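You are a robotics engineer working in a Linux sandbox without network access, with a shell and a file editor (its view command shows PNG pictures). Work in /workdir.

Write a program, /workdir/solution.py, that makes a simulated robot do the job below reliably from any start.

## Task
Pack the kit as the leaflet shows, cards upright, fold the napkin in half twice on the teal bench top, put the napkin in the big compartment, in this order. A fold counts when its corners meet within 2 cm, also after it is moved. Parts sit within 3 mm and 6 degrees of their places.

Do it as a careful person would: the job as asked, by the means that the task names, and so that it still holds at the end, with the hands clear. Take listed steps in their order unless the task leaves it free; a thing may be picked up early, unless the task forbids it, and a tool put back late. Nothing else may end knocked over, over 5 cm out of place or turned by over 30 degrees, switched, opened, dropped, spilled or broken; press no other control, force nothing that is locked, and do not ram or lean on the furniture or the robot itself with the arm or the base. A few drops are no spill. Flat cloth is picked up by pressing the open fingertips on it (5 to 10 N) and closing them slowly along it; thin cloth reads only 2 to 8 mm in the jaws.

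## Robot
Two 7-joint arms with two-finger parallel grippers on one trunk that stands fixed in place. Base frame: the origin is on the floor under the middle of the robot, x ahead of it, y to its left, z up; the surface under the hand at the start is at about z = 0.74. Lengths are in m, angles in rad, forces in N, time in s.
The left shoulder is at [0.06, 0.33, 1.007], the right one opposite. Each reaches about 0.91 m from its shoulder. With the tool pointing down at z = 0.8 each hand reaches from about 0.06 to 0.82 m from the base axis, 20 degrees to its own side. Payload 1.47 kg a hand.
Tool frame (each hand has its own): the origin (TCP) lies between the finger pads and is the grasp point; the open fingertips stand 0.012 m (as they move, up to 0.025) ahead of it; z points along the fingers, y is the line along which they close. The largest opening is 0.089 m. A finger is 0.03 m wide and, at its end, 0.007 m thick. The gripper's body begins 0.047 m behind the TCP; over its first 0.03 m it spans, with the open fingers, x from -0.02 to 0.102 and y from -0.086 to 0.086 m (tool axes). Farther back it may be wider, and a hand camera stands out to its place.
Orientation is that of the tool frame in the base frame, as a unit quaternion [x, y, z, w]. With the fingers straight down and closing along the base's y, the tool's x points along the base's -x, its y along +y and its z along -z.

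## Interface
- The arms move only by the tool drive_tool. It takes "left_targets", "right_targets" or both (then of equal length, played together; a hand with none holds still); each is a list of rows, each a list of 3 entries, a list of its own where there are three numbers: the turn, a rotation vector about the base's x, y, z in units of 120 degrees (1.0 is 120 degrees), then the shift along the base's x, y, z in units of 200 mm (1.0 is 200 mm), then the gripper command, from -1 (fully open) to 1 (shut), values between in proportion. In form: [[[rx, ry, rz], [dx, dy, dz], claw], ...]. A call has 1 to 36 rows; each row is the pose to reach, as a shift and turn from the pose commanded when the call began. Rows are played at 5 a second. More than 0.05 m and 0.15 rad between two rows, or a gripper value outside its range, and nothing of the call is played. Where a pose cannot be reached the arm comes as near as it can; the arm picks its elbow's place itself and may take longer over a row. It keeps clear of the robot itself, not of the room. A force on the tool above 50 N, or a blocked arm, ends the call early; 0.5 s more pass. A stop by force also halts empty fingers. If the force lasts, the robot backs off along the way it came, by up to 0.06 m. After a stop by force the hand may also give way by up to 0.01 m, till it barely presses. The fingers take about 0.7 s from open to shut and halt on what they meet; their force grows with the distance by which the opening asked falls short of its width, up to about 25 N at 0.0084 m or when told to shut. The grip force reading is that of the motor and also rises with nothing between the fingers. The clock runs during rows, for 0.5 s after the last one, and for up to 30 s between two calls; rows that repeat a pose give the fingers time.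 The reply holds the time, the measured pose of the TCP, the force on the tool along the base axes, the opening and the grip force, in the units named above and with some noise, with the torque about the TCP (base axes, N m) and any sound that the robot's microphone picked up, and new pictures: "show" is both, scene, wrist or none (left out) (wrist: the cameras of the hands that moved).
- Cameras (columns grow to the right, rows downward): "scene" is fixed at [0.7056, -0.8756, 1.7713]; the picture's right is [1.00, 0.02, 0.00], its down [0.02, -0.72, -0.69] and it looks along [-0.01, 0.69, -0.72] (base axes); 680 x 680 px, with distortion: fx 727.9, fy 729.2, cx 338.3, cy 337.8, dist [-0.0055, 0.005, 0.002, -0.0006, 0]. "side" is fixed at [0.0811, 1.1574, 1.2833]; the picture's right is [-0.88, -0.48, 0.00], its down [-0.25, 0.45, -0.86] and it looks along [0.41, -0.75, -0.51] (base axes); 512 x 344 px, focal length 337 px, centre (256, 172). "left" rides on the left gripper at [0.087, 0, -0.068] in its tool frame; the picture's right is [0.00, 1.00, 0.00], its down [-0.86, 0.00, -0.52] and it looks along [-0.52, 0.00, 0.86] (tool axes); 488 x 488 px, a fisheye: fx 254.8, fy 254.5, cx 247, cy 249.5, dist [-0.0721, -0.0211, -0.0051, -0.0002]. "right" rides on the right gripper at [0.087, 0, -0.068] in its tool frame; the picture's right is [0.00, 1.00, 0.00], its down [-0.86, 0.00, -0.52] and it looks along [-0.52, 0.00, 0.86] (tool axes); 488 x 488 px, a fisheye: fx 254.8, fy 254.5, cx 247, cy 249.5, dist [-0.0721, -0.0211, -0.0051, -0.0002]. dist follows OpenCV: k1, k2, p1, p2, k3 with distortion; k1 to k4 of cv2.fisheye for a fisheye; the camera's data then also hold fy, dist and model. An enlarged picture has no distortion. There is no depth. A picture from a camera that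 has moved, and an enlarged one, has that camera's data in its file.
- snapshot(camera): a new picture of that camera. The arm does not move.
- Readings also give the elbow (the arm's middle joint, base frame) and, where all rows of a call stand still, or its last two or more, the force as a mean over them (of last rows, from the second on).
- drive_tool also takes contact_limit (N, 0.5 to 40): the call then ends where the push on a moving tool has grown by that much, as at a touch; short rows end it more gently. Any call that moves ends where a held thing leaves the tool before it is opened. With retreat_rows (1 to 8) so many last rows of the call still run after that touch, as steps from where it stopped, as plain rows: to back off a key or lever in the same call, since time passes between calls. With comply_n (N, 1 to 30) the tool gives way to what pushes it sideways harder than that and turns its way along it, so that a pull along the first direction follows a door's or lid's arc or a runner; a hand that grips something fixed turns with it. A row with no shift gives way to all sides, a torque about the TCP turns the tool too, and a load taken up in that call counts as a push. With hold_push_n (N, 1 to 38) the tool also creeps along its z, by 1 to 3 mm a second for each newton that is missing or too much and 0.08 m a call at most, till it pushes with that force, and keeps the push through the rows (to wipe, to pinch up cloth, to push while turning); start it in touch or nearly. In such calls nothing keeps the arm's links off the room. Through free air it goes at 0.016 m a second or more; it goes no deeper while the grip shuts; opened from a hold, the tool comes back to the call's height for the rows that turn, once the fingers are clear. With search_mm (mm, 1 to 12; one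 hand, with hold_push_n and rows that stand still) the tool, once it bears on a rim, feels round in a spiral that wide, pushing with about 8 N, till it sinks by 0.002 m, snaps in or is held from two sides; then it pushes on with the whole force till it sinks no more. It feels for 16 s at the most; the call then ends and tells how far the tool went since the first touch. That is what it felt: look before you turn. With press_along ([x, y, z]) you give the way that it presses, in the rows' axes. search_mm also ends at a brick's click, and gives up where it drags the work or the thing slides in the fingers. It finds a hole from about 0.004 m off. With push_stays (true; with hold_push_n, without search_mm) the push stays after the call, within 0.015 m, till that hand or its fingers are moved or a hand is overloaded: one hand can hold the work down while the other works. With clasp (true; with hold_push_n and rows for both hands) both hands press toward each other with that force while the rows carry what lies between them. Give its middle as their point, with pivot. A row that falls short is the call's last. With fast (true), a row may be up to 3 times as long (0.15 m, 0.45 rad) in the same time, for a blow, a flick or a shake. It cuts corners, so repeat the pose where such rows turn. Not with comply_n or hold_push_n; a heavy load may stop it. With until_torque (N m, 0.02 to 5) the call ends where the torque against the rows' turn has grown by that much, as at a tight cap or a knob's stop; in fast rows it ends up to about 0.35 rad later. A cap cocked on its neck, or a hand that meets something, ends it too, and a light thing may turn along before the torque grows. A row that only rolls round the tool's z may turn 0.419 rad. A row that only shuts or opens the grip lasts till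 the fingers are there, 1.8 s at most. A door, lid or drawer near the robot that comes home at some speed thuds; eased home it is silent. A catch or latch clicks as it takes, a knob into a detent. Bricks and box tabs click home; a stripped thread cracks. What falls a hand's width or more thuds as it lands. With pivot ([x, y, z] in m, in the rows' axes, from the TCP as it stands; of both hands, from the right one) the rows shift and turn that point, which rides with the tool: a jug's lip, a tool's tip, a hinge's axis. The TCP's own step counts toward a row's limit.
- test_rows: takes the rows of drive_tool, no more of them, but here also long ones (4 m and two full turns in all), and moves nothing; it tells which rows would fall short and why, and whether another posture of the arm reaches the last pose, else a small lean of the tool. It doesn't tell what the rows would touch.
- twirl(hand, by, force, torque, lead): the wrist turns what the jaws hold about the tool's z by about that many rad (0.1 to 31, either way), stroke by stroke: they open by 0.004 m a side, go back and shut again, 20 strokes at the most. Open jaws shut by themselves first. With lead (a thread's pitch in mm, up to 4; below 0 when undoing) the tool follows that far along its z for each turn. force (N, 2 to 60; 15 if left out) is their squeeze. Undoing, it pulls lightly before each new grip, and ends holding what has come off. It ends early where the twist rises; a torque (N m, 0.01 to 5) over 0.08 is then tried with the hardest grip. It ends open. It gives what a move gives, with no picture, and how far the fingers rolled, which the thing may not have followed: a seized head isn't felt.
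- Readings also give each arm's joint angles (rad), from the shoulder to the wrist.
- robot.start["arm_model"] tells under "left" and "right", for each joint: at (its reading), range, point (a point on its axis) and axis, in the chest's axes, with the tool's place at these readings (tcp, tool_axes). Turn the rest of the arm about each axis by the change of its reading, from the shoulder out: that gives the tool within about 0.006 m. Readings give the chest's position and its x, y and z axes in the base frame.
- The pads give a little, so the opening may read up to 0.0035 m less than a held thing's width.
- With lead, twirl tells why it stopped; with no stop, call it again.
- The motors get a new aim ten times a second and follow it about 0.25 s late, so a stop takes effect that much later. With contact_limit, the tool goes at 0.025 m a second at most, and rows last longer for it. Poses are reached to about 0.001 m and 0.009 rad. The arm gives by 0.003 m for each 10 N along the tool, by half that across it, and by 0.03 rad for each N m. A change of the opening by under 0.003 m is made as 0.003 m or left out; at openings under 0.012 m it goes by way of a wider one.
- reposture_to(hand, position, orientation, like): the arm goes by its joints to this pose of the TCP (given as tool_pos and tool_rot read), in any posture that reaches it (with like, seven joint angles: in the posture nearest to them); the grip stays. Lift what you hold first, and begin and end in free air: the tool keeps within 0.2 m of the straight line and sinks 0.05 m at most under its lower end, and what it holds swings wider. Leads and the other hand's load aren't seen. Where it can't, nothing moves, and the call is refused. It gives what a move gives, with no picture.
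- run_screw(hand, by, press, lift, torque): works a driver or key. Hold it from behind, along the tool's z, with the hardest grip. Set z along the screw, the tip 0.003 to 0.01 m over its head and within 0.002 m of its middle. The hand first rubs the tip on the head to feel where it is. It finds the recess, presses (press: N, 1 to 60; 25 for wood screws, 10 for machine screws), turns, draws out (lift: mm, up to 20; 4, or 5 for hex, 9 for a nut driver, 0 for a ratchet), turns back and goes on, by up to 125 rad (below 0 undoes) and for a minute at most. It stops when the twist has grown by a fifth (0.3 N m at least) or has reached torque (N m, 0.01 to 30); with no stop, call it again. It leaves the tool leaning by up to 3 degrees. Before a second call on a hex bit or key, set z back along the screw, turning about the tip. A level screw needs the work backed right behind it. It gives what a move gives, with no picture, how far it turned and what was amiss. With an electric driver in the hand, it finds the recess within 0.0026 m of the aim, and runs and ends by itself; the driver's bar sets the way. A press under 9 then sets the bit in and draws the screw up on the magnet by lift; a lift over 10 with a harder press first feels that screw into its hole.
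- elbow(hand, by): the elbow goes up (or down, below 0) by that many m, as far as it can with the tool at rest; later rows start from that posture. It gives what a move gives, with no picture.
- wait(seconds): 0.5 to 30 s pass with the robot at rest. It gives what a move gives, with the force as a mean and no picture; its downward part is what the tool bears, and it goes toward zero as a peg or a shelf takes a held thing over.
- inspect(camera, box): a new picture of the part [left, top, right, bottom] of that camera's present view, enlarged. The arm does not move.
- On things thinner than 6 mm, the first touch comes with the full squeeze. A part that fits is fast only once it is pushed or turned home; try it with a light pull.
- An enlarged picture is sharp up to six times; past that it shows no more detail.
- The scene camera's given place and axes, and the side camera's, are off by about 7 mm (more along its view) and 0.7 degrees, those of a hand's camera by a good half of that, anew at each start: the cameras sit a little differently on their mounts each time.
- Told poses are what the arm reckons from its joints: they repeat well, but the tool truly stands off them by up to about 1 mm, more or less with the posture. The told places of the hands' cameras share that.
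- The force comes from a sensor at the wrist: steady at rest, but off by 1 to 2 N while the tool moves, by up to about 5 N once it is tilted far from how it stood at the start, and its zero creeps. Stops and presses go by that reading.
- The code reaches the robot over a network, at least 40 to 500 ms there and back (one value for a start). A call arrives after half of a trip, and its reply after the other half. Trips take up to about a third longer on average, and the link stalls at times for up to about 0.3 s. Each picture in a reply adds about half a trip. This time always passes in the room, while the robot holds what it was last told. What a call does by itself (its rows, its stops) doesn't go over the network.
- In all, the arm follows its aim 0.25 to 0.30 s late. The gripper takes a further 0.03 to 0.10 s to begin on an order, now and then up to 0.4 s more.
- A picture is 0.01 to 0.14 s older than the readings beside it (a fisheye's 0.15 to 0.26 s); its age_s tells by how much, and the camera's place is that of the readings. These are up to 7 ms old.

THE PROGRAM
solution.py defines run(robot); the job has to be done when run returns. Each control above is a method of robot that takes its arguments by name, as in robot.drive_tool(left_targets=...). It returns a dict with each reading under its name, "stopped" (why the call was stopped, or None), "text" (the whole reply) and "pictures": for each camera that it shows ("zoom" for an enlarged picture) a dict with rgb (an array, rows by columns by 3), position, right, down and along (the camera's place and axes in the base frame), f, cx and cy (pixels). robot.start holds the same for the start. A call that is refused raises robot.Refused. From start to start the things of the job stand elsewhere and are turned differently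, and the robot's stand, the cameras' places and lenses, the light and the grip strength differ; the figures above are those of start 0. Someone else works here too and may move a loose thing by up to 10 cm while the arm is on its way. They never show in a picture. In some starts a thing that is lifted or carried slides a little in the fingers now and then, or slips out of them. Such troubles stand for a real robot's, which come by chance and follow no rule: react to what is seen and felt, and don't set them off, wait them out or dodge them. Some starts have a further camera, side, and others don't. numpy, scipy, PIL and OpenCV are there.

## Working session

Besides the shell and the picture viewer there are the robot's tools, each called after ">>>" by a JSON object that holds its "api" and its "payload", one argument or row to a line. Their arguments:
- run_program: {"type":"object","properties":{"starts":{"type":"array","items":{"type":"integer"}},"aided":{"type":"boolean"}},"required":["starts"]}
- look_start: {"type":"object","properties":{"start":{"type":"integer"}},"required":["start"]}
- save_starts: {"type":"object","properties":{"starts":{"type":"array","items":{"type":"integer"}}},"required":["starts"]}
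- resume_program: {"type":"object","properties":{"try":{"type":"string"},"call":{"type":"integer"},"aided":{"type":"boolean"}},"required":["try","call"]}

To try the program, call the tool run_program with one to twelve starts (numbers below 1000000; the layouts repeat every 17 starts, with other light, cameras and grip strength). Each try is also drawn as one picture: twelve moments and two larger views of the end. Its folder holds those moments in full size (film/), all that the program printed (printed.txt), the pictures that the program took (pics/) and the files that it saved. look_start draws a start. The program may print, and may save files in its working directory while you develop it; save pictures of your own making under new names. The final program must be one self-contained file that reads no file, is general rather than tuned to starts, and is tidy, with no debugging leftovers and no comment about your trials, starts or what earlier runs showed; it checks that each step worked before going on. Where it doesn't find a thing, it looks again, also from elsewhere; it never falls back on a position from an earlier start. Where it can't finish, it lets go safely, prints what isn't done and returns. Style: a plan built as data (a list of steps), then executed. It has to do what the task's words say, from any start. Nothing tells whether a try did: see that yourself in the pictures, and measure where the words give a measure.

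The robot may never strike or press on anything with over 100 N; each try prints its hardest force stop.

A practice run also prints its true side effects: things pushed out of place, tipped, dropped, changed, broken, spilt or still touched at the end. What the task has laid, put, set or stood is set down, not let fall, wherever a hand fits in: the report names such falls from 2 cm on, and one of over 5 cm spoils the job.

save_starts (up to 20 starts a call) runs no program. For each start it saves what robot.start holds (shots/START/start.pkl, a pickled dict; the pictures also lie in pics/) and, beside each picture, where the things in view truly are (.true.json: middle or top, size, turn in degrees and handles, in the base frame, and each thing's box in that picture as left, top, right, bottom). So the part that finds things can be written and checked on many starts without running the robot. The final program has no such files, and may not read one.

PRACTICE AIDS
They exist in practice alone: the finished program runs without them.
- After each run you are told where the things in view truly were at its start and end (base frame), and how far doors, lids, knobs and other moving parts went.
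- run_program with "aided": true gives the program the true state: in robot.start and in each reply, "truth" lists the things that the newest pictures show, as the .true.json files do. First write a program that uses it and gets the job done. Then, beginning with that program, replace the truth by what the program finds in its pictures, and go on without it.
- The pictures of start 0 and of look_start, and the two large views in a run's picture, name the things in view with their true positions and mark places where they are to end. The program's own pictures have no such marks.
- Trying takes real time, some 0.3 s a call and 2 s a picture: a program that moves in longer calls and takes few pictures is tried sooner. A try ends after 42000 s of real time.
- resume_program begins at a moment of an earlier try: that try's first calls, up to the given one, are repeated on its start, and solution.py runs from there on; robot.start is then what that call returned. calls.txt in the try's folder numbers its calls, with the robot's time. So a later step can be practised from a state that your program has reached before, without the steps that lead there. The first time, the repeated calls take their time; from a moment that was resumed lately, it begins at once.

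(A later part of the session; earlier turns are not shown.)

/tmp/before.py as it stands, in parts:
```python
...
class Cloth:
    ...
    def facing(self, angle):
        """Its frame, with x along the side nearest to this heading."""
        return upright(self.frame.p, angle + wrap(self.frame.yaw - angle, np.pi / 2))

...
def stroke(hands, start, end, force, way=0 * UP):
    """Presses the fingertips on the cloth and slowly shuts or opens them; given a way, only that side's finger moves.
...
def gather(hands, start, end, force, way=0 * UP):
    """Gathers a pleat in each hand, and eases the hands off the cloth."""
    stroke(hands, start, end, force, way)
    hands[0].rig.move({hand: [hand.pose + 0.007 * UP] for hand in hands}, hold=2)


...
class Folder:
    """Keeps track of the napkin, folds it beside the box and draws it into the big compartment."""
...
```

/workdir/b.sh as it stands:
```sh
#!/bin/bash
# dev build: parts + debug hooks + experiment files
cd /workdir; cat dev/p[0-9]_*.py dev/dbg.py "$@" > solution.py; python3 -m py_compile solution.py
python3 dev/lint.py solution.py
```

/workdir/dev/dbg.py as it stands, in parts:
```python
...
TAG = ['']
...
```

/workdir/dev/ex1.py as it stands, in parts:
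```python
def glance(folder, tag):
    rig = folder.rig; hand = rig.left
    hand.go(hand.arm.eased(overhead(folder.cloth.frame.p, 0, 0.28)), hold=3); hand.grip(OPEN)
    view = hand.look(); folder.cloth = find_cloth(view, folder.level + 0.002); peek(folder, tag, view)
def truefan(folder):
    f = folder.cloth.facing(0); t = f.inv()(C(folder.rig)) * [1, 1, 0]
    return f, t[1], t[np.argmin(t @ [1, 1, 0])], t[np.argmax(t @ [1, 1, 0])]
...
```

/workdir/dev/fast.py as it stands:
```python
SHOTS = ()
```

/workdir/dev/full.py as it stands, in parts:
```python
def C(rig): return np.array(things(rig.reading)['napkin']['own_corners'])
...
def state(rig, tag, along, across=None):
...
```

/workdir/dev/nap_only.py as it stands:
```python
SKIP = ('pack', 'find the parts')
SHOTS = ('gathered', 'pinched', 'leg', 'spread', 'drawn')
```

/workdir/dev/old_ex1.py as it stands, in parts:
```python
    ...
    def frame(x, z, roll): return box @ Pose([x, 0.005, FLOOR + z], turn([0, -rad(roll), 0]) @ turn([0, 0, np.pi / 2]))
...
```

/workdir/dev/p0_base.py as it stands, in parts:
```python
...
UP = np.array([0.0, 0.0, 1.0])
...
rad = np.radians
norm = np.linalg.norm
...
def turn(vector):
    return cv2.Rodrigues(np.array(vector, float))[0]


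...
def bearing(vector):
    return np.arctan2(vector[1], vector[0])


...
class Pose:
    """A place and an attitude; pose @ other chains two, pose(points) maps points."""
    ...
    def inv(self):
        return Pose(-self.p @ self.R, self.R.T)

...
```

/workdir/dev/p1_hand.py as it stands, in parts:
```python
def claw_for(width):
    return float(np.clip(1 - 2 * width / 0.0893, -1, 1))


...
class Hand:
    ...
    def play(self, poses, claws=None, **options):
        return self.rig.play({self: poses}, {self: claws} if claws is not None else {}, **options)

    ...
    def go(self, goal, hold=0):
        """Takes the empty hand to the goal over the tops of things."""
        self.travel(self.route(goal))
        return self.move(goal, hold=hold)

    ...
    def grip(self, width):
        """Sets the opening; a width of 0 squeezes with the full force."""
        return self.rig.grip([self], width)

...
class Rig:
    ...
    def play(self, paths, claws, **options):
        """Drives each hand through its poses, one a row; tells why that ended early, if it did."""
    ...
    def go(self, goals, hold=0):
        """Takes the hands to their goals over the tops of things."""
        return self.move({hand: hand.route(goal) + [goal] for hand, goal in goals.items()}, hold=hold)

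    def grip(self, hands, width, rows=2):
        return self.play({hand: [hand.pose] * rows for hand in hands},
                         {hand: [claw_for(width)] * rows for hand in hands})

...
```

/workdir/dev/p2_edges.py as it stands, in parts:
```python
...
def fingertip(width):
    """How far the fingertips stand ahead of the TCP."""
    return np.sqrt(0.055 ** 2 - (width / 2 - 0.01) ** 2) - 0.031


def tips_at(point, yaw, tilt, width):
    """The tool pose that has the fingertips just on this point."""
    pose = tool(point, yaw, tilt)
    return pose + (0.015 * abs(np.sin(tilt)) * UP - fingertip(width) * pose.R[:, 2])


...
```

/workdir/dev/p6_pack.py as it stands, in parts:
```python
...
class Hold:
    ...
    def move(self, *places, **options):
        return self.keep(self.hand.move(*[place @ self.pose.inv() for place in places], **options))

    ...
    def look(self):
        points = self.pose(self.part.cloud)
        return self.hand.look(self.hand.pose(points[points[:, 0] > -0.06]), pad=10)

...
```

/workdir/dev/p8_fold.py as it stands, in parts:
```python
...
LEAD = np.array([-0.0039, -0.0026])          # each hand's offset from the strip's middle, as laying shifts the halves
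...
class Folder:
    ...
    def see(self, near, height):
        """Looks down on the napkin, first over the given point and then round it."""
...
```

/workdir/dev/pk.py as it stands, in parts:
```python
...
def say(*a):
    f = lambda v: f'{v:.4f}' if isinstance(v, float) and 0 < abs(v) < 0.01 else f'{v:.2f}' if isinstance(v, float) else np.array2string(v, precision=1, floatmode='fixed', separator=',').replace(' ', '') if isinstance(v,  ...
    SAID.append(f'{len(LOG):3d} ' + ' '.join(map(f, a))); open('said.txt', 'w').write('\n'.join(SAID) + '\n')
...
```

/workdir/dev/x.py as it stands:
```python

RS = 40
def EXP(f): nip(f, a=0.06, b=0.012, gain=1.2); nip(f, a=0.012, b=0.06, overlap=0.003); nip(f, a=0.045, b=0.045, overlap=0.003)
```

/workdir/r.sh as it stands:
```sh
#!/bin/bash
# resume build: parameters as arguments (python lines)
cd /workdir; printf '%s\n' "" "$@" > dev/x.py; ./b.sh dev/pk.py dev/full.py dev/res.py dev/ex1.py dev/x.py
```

>>> {"api": "resume_program", "payload": {
  "try": "098_start40",
  "call": 165,
  "aided": true
}}

```text
start 40: the program ran to its end; ended at 353 s after 46 calls; force stops 0; side effects: none; picture: runs/111_start40/film.png
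truly, at the start (base frame, m): gift box middle [0.583, -0.058, 0.758], turned -88.0 degrees; dill seed jar middle [0.415, -0.346, 0.773], turned 85.0 degrees; mustard seed jar middle [0.558, -0.281, 0.773], turned 135.0 degrees; chilli flake jar middle [0.852, -0.201, 0.773], turned -104.0 degrees; peppercorn jar middle [0.643, -0.349, 0.773], turned 100.0 degrees; garlic bulb middle [0.716, -0.377, 0.766], turned 59.0 degrees; salt pot middle [0.292, -0.299, 0.769], turned -120.0 degrees; vinegar bottle middle [0.54, -0.346, 0.793], turned -172.0 degrees; wooden tamper middle [0.341, -0.135, 0.785], turned 136.0 degrees; box divider middle [0.584, -0.217, 0.767], turned 0.0 degrees; gift card middle [0.754, -0.216, 0.773], turned 0.0 degrees; kit price ticket middle [0.841, -0.297, 0.769], turned -97.0 degrees; napkin middle [0.631, 0.345, 0.742], its own corners [[0.456, 0.475, 0.741], [0.501, 0.172, 0.741], [0.806, 0.211, 0.741], [0.759, 0.523, 0.741]], 92% lying open; teal bench top top [0.613, 0.09, 0.74], turned -90.0 degrees; big compartment top [0.527, -0.06, 0.746], turned -88.0 degrees; divider rack middle [0.639, -0.217, 0.748], turned 0.0 degrees
truly, at the end (base frame, m): gift box middle [0.583, -0.058, 0.758], turned -88.0 degrees; dill seed jar middle [0.415, -0.346, 0.773], turned 85.0 degrees; mustard seed jar middle [0.558, -0.281, 0.773], turned 135.0 degrees; chilli flake jar middle [0.852, -0.201, 0.773], turned -104.0 degrees; peppercorn jar middle [0.643, -0.349, 0.773], turned 100.0 degrees; garlic bulb middle [0.716, -0.377, 0.766], turned 59.0 degrees; salt pot middle [0.292, -0.299, 0.769], turned -120.0 degrees; vinegar bottle middle [0.54, -0.346, 0.793], turned -172.0 degrees; wooden tamper middle [0.341, -0.135, 0.785], turned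 136.0 degrees; box divider middle [0.584, -0.217, 0.767], turned 0.0 degrees; gift card middle [0.754, -0.216, 0.773], turned 0.0 degrees; kit price ticket middle [0.841, -0.297, 0.769], turned -97.0 degrees; napkin middle [0.443, 0.196, 0.743], its own corners [[0.399, 0.287, 0.741], [0.41, 0.3, 0.742], [0.404, 0.299, 0.742], [0.398, 0.286, 0.741]], 26% lying open; teal bench top top [0.613, 0.09, 0.74], turned -90.0 degrees; big compartment top [0.527, -0.06, 0.746], turned -88.0 degrees; cup tread middle [0.488, -0.81, 0.746], turned -90.0 degrees
seen SQUARE along [10,14,12] across [-5,-19,-16] MAX 23 0.26 281
box frame [-174.6,353.4,2.0]
nip 0.0050 0.06 0.01 5 1.20 12 w 65 42 42 [-0.2,-0.5,4.8] [-8.0,9.0,2.0]
nipped SQUARE along [9,12,12] across [-3,-15,-14] MAX 21 0.25 296
seen SQUARE along [10,13,12] across [-5,-18,-17] MAX 23 0.26 308
nip 0.0030 0.01 0.06 5 1.00 12 w 70 49 48 [-0.4,-1.0,5.1] [-23.0,-1.0,0.0]
nipped SQUARE along [10,10,8] across [-2,-11,-8] MAX 15 0.25 320
  STOP 1 stopped in row 2 (left hand): the held thing left the tool; the commanded pose is now the measured one play<play<move<nip<EXP<run
seen SQUARE along [9,9,9] across [-6,-19,-16] MAX 21 0.26 329
nip 0.0030 0.04 0.04 5 1.00 12 w 69 49 48 [-0.4,-0.3,4.9] [-16.0,1.0,2.0]
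nipped SQUARE along [4,3,4] across [1,-8,-7] MAX 20 0.25 342
seen SQUARE along [5,6,5] across [-3,-18,-16] MAX 18 0.26 353
```

```bash
cd /workdir
cat >> dev/ex1.py <<'EOF'
def lug(folder, case=1, overlap=0.008, back=0.042, opening=0.046, force=6, lift=0.04, gain=1.0, tilt=6, size=None):
    rig = folder.rig; hand = rig.left; f, top, h, l = truefan(folder)
    along, out, corner = (np.array([1., 0, 0]), np.array([0, 1., 0]), l) if case == 1 else (np.array([0, -1., 0]), np.array([-1., 0, 0]), h)
    shift = f.R @ (np.array(size) if size else (h - l) * (1 if case == 1 else -1) * gain)
    o = f.R @ out; contact = f(corner + back * along - (overlap + (l - h) @ [1, 1, 0] / 2 * back / 0.2) * out)
    pose = tips_at(contact + (folder.level + 0.005) * UP + 0.015 * o, bearing(o), rad(tilt), opening)
    hand.grip(opening); hand.go(pose + 0.04 * UP); hand.move(pose, pace=0.02)
    gather([hand], opening, 0, force); low = hand.pose
    def shot(tag): TAG[0] = 'p'; hand.look(); TAG[0] = ''; state(rig, tag, -f.R[:, 0])
    shot('pinched')
    hand.move(low + lift * UP, low + (lift * UP + shift), pace=0.008, hold=2); shot('lifted')
    hand.move(low + (shift - 0.002 * UP), pace=0.008); shot('down')
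    stroke([hand], 0, opening, force); shot('spread')
    hand.move(hand.pose + 0.04 * UP)
    glance(folder, 'seen')
EOF
./r.sh "RS = 40" "def EXP(f): lug(f); lug(f, size=[0.014, 0.014, 0], overlap=0.02, force=6, opening=0.04, lift=0.02)"
```

```text
(no output)
```

>>> {"api": "resume_program", "payload": {
  "try": "098_start40",
  "call": 165,
  "aided": true
}}

```text
start 40: the program ran to its end; ended at 354 s after 45 calls; force stops 0; side effects: none; picture: runs/112_start40/film.png
truly, at the start (base frame, m): gift box middle [0.583, -0.058, 0.758], turned -88.0 degrees; dill seed jar middle [0.415, -0.346, 0.773], turned 85.0 degrees; mustard seed jar middle [0.558, -0.281, 0.773], turned 135.0 degrees; chilli flake jar middle [0.852, -0.201, 0.773], turned -104.0 degrees; peppercorn jar middle [0.643, -0.349, 0.773], turned 100.0 degrees; garlic bulb middle [0.716, -0.377, 0.766], turned 59.0 degrees; salt pot middle [0.292, -0.299, 0.769], turned -120.0 degrees; vinegar bottle middle [0.54, -0.346, 0.793], turned -172.0 degrees; wooden tamper middle [0.341, -0.135, 0.785], turned 136.0 degrees; box divider middle [0.584, -0.217, 0.767], turned 0.0 degrees; gift card middle [0.754, -0.216, 0.773], turned 0.0 degrees; kit price ticket middle [0.841, -0.297, 0.769], turned -97.0 degrees; napkin middle [0.631, 0.345, 0.742], its own corners [[0.456, 0.475, 0.741], [0.501, 0.172, 0.741], [0.806, 0.211, 0.741], [0.759, 0.523, 0.741]], 92% lying open; teal bench top top [0.613, 0.09, 0.74], turned -90.0 degrees; big compartment top [0.527, -0.06, 0.746], turned -88.0 degrees; divider rack middle [0.639, -0.217, 0.748], turned 0.0 degrees
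truly, at the end (base frame, m): gift box middle [0.583, -0.058, 0.758], turned -88.0 degrees; dill seed jar middle [0.415, -0.346, 0.773], turned 85.0 degrees; mustard seed jar middle [0.558, -0.281, 0.773], turned 135.0 degrees; chilli flake jar middle [0.852, -0.201, 0.773], turned -104.0 degrees; peppercorn jar middle [0.643, -0.349, 0.773], turned 100.0 degrees; garlic bulb middle [0.716, -0.377, 0.766], turned 59.0 degrees; salt pot middle [0.292, -0.299, 0.769], turned -120.0 degrees; vinegar bottle middle [0.54, -0.346, 0.793], turned -172.0 degrees; wooden tamper middle [0.341, -0.135, 0.785], turned 136.0 degrees; box divider middle [0.584, -0.217, 0.767], turned 0.0 degrees; gift card middle [0.754, -0.216, 0.773], turned 0.0 degrees; kit price ticket middle [0.841, -0.297, 0.769], turned -97.0 degrees; napkin middle [0.446, 0.196, 0.744], its own corners [[0.39, 0.275, 0.741], [0.432, 0.303, 0.741], [0.443, 0.302, 0.741], [0.389, 0.274, 0.741]], 27% lying open; teal bench top top [0.613, 0.09, 0.74], turned -90.0 degrees; big compartment top [0.527, -0.06, 0.746], turned -88.0 degrees; cup tread middle [0.488, -0.81, 0.746], turned -90.0 degrees
seen SQUARE along [10,14,12] across [-5,-19,-16] MAX 23 0.26 281
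box frame [-174.6,353.4,2.0]
pinch [('left', 0.0, 0.1)]
pinched SQUARE along [11,18,17] across [-4,-17,-15] MAX 25 0.26 297
lifted SQUARE along [11,18,17] across [-4,-17,-15] MAX 25 0.26 301
down SQUARE along [11,17,17] across [-4,-16,-15] MAX 24 0.26 303
spread SQUARE along [16,21,21] across [-3,-16,-14] MAX 27 0.26 308
seen SQUARE along [12,17,16] across [-5,-18,-17] MAX 25 0.26 318
pinch [('left', 0.0027, 21.2)]
pinched SQUARE along [11,31,30] across [-1,-14,-13] MAX 34 0.25 334
lifted SQUARE along [-5,56,56] across [3,-26,-24] MAX 68 0.25 337
down SQUARE along [-18,46,45] across [5,-26,-25] MAX 71 0.26 339
spread SQUARE along [-15,30,29] across [9,-29,-28] MAX 59 0.27 343
seen SQUARE along [-11,32,31] across [2,-41,-39] MAX 61 0.27 353
```

```bash
cd /workdir; python3 dev/show.py 112_start40 "2,3,5,7,9,13" 3 440
```

```text
(no output)
```

View /tmp/m1.png

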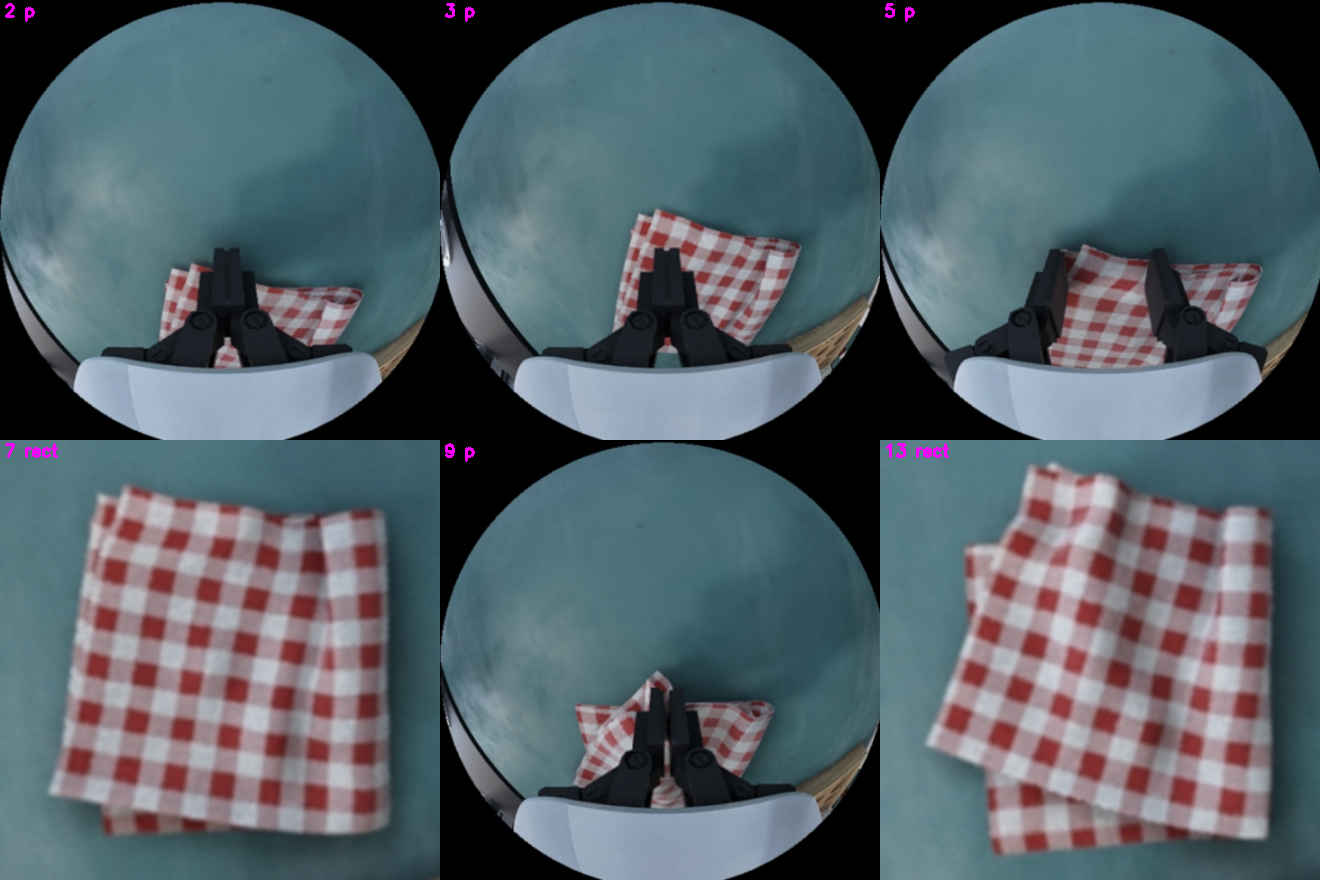

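```bash
cd /workdir
sed -i "s/; shot('lifted')//; s/; shot('spread')//" dev/ex1.py
./r.sh "RS = 40" "K = dict(overlap=0.02, force=6, opening=0.04, lift=0.003)" "def EXP(f): lug(f, **K); lug(f, **K); lug(f, size=[-0.012, -0.012, 0], **K); lug(f, size=[0.012, 0.012, 0], **K)"
```

```text
(no output)
```

>>> {"api": "resume_program", "payload": {
  "try": "098_start40",
  "call": 165,
  "aided": true
}}

```text
start 40: the program ran to its end; ended at 418 s after 81 calls; force stops 0; side effects: none; picture: runs/113_start40/film.png
truly, at the start (base frame, m): gift box middle [0.583, -0.058, 0.758], turned -88.0 degrees; dill seed jar middle [0.415, -0.346, 0.773], turned 85.0 degrees; mustard seed jar middle [0.558, -0.281, 0.773], turned 135.0 degrees; chilli flake jar middle [0.852, -0.201, 0.773], turned -104.0 degrees; peppercorn jar middle [0.643, -0.349, 0.773], turned 100.0 degrees; garlic bulb middle [0.716, -0.377, 0.766], turned 59.0 degrees; salt pot middle [0.292, -0.299, 0.769], turned -120.0 degrees; vinegar bottle middle [0.54, -0.346, 0.793], turned -172.0 degrees; wooden tamper middle [0.341, -0.135, 0.785], turned 136.0 degrees; box divider middle [0.584, -0.217, 0.767], turned 0.0 degrees; gift card middle [0.754, -0.216, 0.773], turned 0.0 degrees; kit price ticket middle [0.841, -0.297, 0.769], turned -97.0 degrees; napkin middle [0.631, 0.345, 0.742], its own corners [[0.456, 0.475, 0.741], [0.501, 0.172, 0.741], [0.806, 0.211, 0.741], [0.759, 0.523, 0.741]], 92% lying open; teal bench top top [0.613, 0.09, 0.74], turned -90.0 degrees; big compartment top [0.527, -0.06, 0.746], turned -88.0 degrees; divider rack middle [0.639, -0.217, 0.748], turned 0.0 degrees
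truly, at the end (base frame, m): gift box middle [0.583, -0.058, 0.758], turned -88.0 degrees; dill seed jar middle [0.415, -0.346, 0.773], turned 85.0 degrees; mustard seed jar middle [0.558, -0.281, 0.773], turned 135.0 degrees; chilli flake jar middle [0.852, -0.201, 0.773], turned -104.0 degrees; peppercorn jar middle [0.643, -0.349, 0.773], turned 100.0 degrees; garlic bulb middle [0.716, -0.377, 0.766], turned 59.0 degrees; salt pot middle [0.292, -0.299, 0.769], turned -120.0 degrees; vinegar bottle middle [0.54, -0.346, 0.793], turned -172.0 degrees; wooden tamper middle [0.341, -0.135, 0.785], turned 136.0 degrees; box divider middle [0.584, -0.217, 0.767], turned 0.0 degrees; gift card middle [0.754, -0.216, 0.773], turned 0.0 degrees; kit price ticket middle [0.841, -0.297, 0.769], turned -97.0 degrees; napkin middle [0.433, 0.196, 0.744], its own corners [[0.367, 0.273, 0.741], [0.375, 0.282, 0.75], [0.385, 0.281, 0.743], [0.366, 0.272, 0.741]], 26% lying open; teal bench top top [0.613, 0.09, 0.74], turned -90.0 degrees; big compartment top [0.527, -0.06, 0.746], turned -88.0 degrees; cup tread middle [0.488, -0.81, 0.746], turned -90.0 degrees
seen SQUARE along [10,14,12] across [-5,-19,-16] MAX 23 0.26 281
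box frame [-174.6,353.4,2.0]
pinch [('left', 0.002, 27.4)]
pinched SQUARE along [15,31,31] across [0,-17,-16] MAX 36 0.26 297
down SQUARE along [12,22,21] across [2,-2,-1] MAX 22 0.26 301
seen SQUARE along [-3,6,5] across [0,-6,-5] MAX 11 0.26 315
pinch [('left', 0.002, 7.7)]
pinched SQUARE along [3,17,16] across [3,-3,-2] MAX 18 0.26 331
down SQUARE along [-2,9,8] across [5,2,3] MAX 12 0.26 334
seen SQUARE along [-7,0,-1] across [1,-4,-3] MAX 8 0.26 349
pinch [('left', 0.002, 28.4)]
pinched SQUARE along [1,15,14] across [-4,-9,-8] MAX 18 0.25 365
down SQUARE along [1,16,15] across [-2,-8,-7] MAX 18 0.25 368
seen SQUARE along [-8,4,3] across [-1,-7,-6] MAX 14 0.26 383
pinch [('left', 0.0027, 6.0)]
pinched SQUARE along [1,18,17] across [1,-3,-2] MAX 24 0.24 399
down SQUARE along [2,28,27] across [4,-3,-2] MAX 34 0.24 403
seen SQUARE along [-10,8,8] across [0,-10,-9] MAX 21 0.26 417
```

```bash
cd /workdir; python3 dev/show.py 113_start40 "5,9,13,17" 4 330
```

```text
(no output)
```

View /tmp/m1.png

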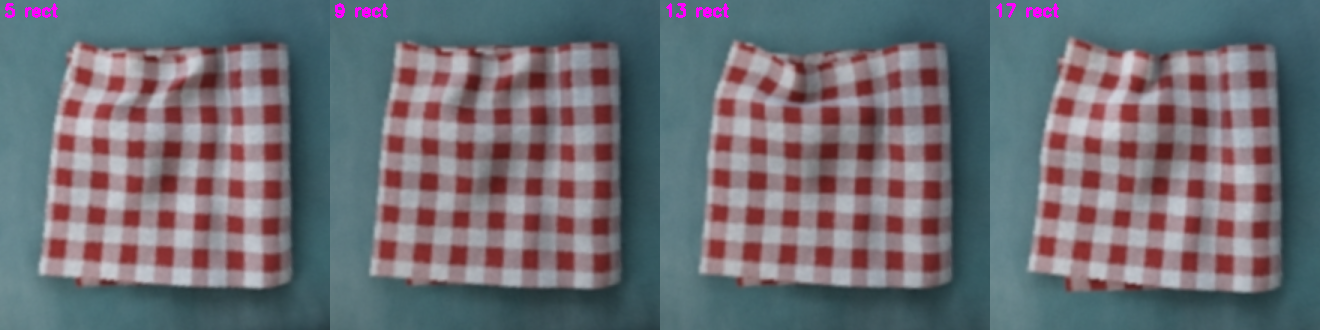

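```bash
cd /workdir
cat >> dev/ex1.py <<'EOF'
def worm(folder, case=1, overlap=0.02, back=0.036, opening=0.04, narrow=0.016, force=6, gain=1.0, tilt=6, size=None):
    rig = folder.rig; hand = rig.left; f, top, h, l = truefan(folder)
    along, out, corner = (np.array([1., 0, 0]), np.array([0, 1., 0]), l) if case == 1 else (np.array([0, -1., 0]), np.array([-1., 0, 0]), h)
    shift = f.R @ (np.array(size) if size else ((h - l) * (1 if case == 1 else -1) * gain).clip(-0.012, 0.012))
    o = f.R @ out; contact = f(corner + back * along - (overlap + (l - h) @ [1, 1, 0] / 2 * back / 0.2) * out)
    pose = tips_at(contact + (folder.level + 0.005) * UP + 0.015 * o, bearing(o), rad(tilt), opening)
    hand.grip(opening); hand.go(pose + 0.04 * UP); hand.move(pose, pace=0.02)
    n = int((opening - narrow) / 0.0039); ramp = np.linspace(opening, narrow, n + 1)
    widths = [opening] * 6 + list(ramp[1:]) + [narrow] + list(ramp[-2::-1]) + [opening] * 2
    shares = [0] * 6 + list(np.arange(1, n + 1) / n / 2) + [0.5] + list(0.5 + np.arange(1, n + 1) / n / 2) + [1, 1]
    hand.play([Pose(pose.p + s * shift + 0.6 * (fingertip(w) - fingertip(opening)) * UP, turn([0, 0, 0.003 * (-1) ** k * (k > 4)]) @ pose.R) for k, (w, s) in enumerate(zip(widths, shares))], [claw_for(w) for w in widths], hold_push_n=force, press_along=[0, 0, -1])
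    say('worm', case, overlap, force, f.R.T @ shift * 1000)
    hand.move(hand.pose + 0.04 * UP)
    glance(folder, 'seen')
EOF
./r.sh "RS = 40" "def EXP(f): worm(f); worm(f); worm(f, size=[0.012, 0.012, 0]); worm(f, size=[0.0, 0.012, 0]); worm(f, overlap=0.014); worm(f, overlap=0.014)"
```

```text
(no output)
```

>>> {"api": "resume_program", "payload": {
  "try": "098_start40",
  "call": 165,
  "aided": true
}}

```text
start 40: the program ran to its end; ended at 437 s after 85 calls; force stops 0; side effects: none; picture: runs/114_start40/film.png
truly, at the start (base frame, m): gift box middle [0.583, -0.058, 0.758], turned -88.0 degrees; dill seed jar middle [0.415, -0.346, 0.773], turned 85.0 degrees; mustard seed jar middle [0.558, -0.281, 0.773], turned 135.0 degrees; chilli flake jar middle [0.852, -0.201, 0.773], turned -104.0 degrees; peppercorn jar middle [0.643, -0.349, 0.773], turned 100.0 degrees; garlic bulb middle [0.716, -0.377, 0.766], turned 59.0 degrees; salt pot middle [0.292, -0.299, 0.769], turned -120.0 degrees; vinegar bottle middle [0.54, -0.346, 0.793], turned -172.0 degrees; wooden tamper middle [0.341, -0.135, 0.785], turned 136.0 degrees; box divider middle [0.584, -0.217, 0.767], turned 0.0 degrees; gift card middle [0.754, -0.216, 0.773], turned 0.0 degrees; kit price ticket middle [0.841, -0.297, 0.769], turned -97.0 degrees; napkin middle [0.631, 0.345, 0.742], its own corners [[0.456, 0.475, 0.741], [0.501, 0.172, 0.741], [0.806, 0.211, 0.741], [0.759, 0.523, 0.741]], 92% lying open; teal bench top top [0.613, 0.09, 0.74], turned -90.0 degrees; big compartment top [0.527, -0.06, 0.746], turned -88.0 degrees; divider rack middle [0.639, -0.217, 0.748], turned 0.0 degrees
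truly, at the end (base frame, m): gift box middle [0.583, -0.058, 0.758], turned -88.0 degrees; dill seed jar middle [0.415, -0.346, 0.773], turned 85.0 degrees; mustard seed jar middle [0.558, -0.281, 0.773], turned 135.0 degrees; chilli flake jar middle [0.852, -0.201, 0.773], turned -104.0 degrees; peppercorn jar middle [0.643, -0.349, 0.773], turned 100.0 degrees; garlic bulb middle [0.716, -0.377, 0.766], turned 59.0 degrees; salt pot middle [0.292, -0.299, 0.769], turned -120.0 degrees; vinegar bottle middle [0.54, -0.346, 0.793], turned -172.0 degrees; wooden tamper middle [0.341, -0.135, 0.785], turned 136.0 degrees; box divider middle [0.584, -0.217, 0.767], turned 0.0 degrees; gift card middle [0.754, -0.216, 0.773], turned 0.0 degrees; kit price ticket middle [0.841, -0.297, 0.769], turned -97.0 degrees; napkin middle [0.436, 0.184, 0.743], its own corners [[0.371, 0.254, 0.741], [0.373, 0.275, 0.742], [0.376, 0.274, 0.741], [0.371, 0.252, 0.741]], 27% lying open; teal bench top top [0.613, 0.09, 0.74], turned -90.0 degrees; big compartment top [0.527, -0.06, 0.746], turned -88.0 degrees; cup tread middle [0.488, -0.81, 0.746], turned -90.0 degrees
seen SQUARE along [10,14,12] across [-5,-19,-16] MAX 23 0.26 281
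box frame [-174.6,353.4,2.0]
worm 1 0.02 6 [-12.0,-12.0,0.0]
seen SQUARE along [5,7,6] across [-5,-19,-17] MAX 20 0.26 306
worm 1 0.02 6 [-7.2,-12.0,0.0]
seen SQUARE along [-1,0,-1] across [-1,-13,-12] MAX 13 0.26 331
worm 1 0.02 6 [12.0,12.0,0.0]
seen SQUARE along [0,8,6] across [-2,-22,-20] MAX 24 0.26 358
worm 1 0.02 6 [-0.0,12.0,0.0]
seen SQUARE along [-1,11,10] across [-2,-26,-25] MAX 29 0.27 384
worm 1 0.01 6 [-10.9,-12.0,0.0]
seen SQUARE along [-2,5,4] across [-2,-23,-22] MAX 24 0.27 410
worm 1 0.01 6 [-6.7,-12.0,0.0]
seen SQUARE along [-3,2,2] across [-1,-23,-21] MAX 23 0.27 436
```

```bash
cd /workdir
cat > dev/ex2.py <<'EOF'

def worm(folder, size, case=1, overlap=0.02, back=0.04, opening=0.04, narrow=0.016, force=6, tilt=6):
    rig = folder.rig; hand = rig.left; f = folder.cloth.facing(0); t = f.inv()(C(rig)) * [1, 1, 0]; shift = f.R @ size
    if case == 1: point, yaw = f(t[1] + [back, 0.015 - overlap, 0]), f.yaw + np.pi / 2
    else: point, yaw, tilt = f(t[1] + [overlap - 0.015, -back, 0]), f.yaw, -tilt
    pose = tips_at(point + (folder.level + 0.006) * UP, yaw, rad(tilt), opening)
    hand.grip(opening); hand.go(pose + 0.06 * UP); hand.move(pose, pace=0.02)
    n = int((opening - narrow) / 0.0039); ramp = np.linspace(opening, narrow, n + 1)
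    widths = [opening] * 6 + list(ramp[1:]) + [narrow] + list(ramp[-2::-1]) + [opening] * 2
    shares = [0] * 6 + list(np.arange(1, n + 1) / n / 2) + [0.5] + list(0.5 + np.arange(1, n + 1) / n / 2) + [1, 1]
    hand.play([Pose(pose.p + s * shift + 0.6 * (fingertip(w) - fingertip(opening)) * UP, turn([0, 0, 0.003 * (-1) ** k * (k > 4)]) @ pose.R) for k, (w, s) in enumerate(zip(widths, shares))], [claw_for(w) for w in widths], hold_push_n=force, press_along=[0, 0, -1])
    hand.move(hand.pose + 0.04 * UP)
    folder.see(folder.cloth.frame.p, 0.28)
    u = f.inv()(C(rig)); I = lambda v: str((np.array(v) * 1000).round().astype(int).tolist()).replace(' ', '')
    say('W', case, f'o{overlap * 1000:.0f} f{force} t{abs(tilt)} w{opening * 1000:.0f}', 'from', I((t - t[1])[[2, 3, 0], :2].T), 'by', I(size[:2]), 'moved', I((u - t)[[1, 2, 3, 0], :2].T), 'MAX', I(norm(u - u[:, None], axis=-1).max()))
    TAG[0] = 'z'; hand.look(folder.cloth.outline, pad=12); TAG[0] = ''
def tighten(self, allowed):
    rng = self.rng; TAG[0] = 'z'; self.hand.look(self.cloth.outline, pad=12); TAG[0] = ''
    for k in range(9 if self.level else 2):
        t = self.cloth.facing(0).inv()(C(self.rig)) * [1, 1, 0]; need = (t[0] + t[3]) / 2 - (2 * t[1] + t[2]) / 3
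        size = (1.6 * need).clip(-0.012, 0.012)
        if norm(t - t[:, None], axis=-1).max() < 0.008: size = np.array([0.012, 0.012, 0]) * rng.choice([-1, 1])
        kind = [dict(), dict(), dict(tilt=0, overlap=0.03, force=6), dict(force=9), dict(force=4), dict(opening=0.052, back=0.046)][rng.integers(6)]
        if abs(need[1]) > 0.008 and rng.random() < 0.4 and (not self.level or self.packer.box.inv()(C(self.rig))[1, 0] > -0.143): kind['case'] = 2
        worm(self, size, **kind)
Folder.tighten = tighten
_find = Folder.find
def find(self):
    self.rng = np.random.default_rng(int(self.rig.robot.start['left_tool_pos'][0] * 1e4)); bias = self.rng.choice([-0.003, -0.002, 0.0025]); LEAD[0] += bias; say('BIAS', bias * 1000); _find(self)
Folder.find = find
EOF
./b.sh dev/pk.py dev/full.py dev/nap_only.py dev/fast.py dev/ex2.py
```

```text
(no output)
```

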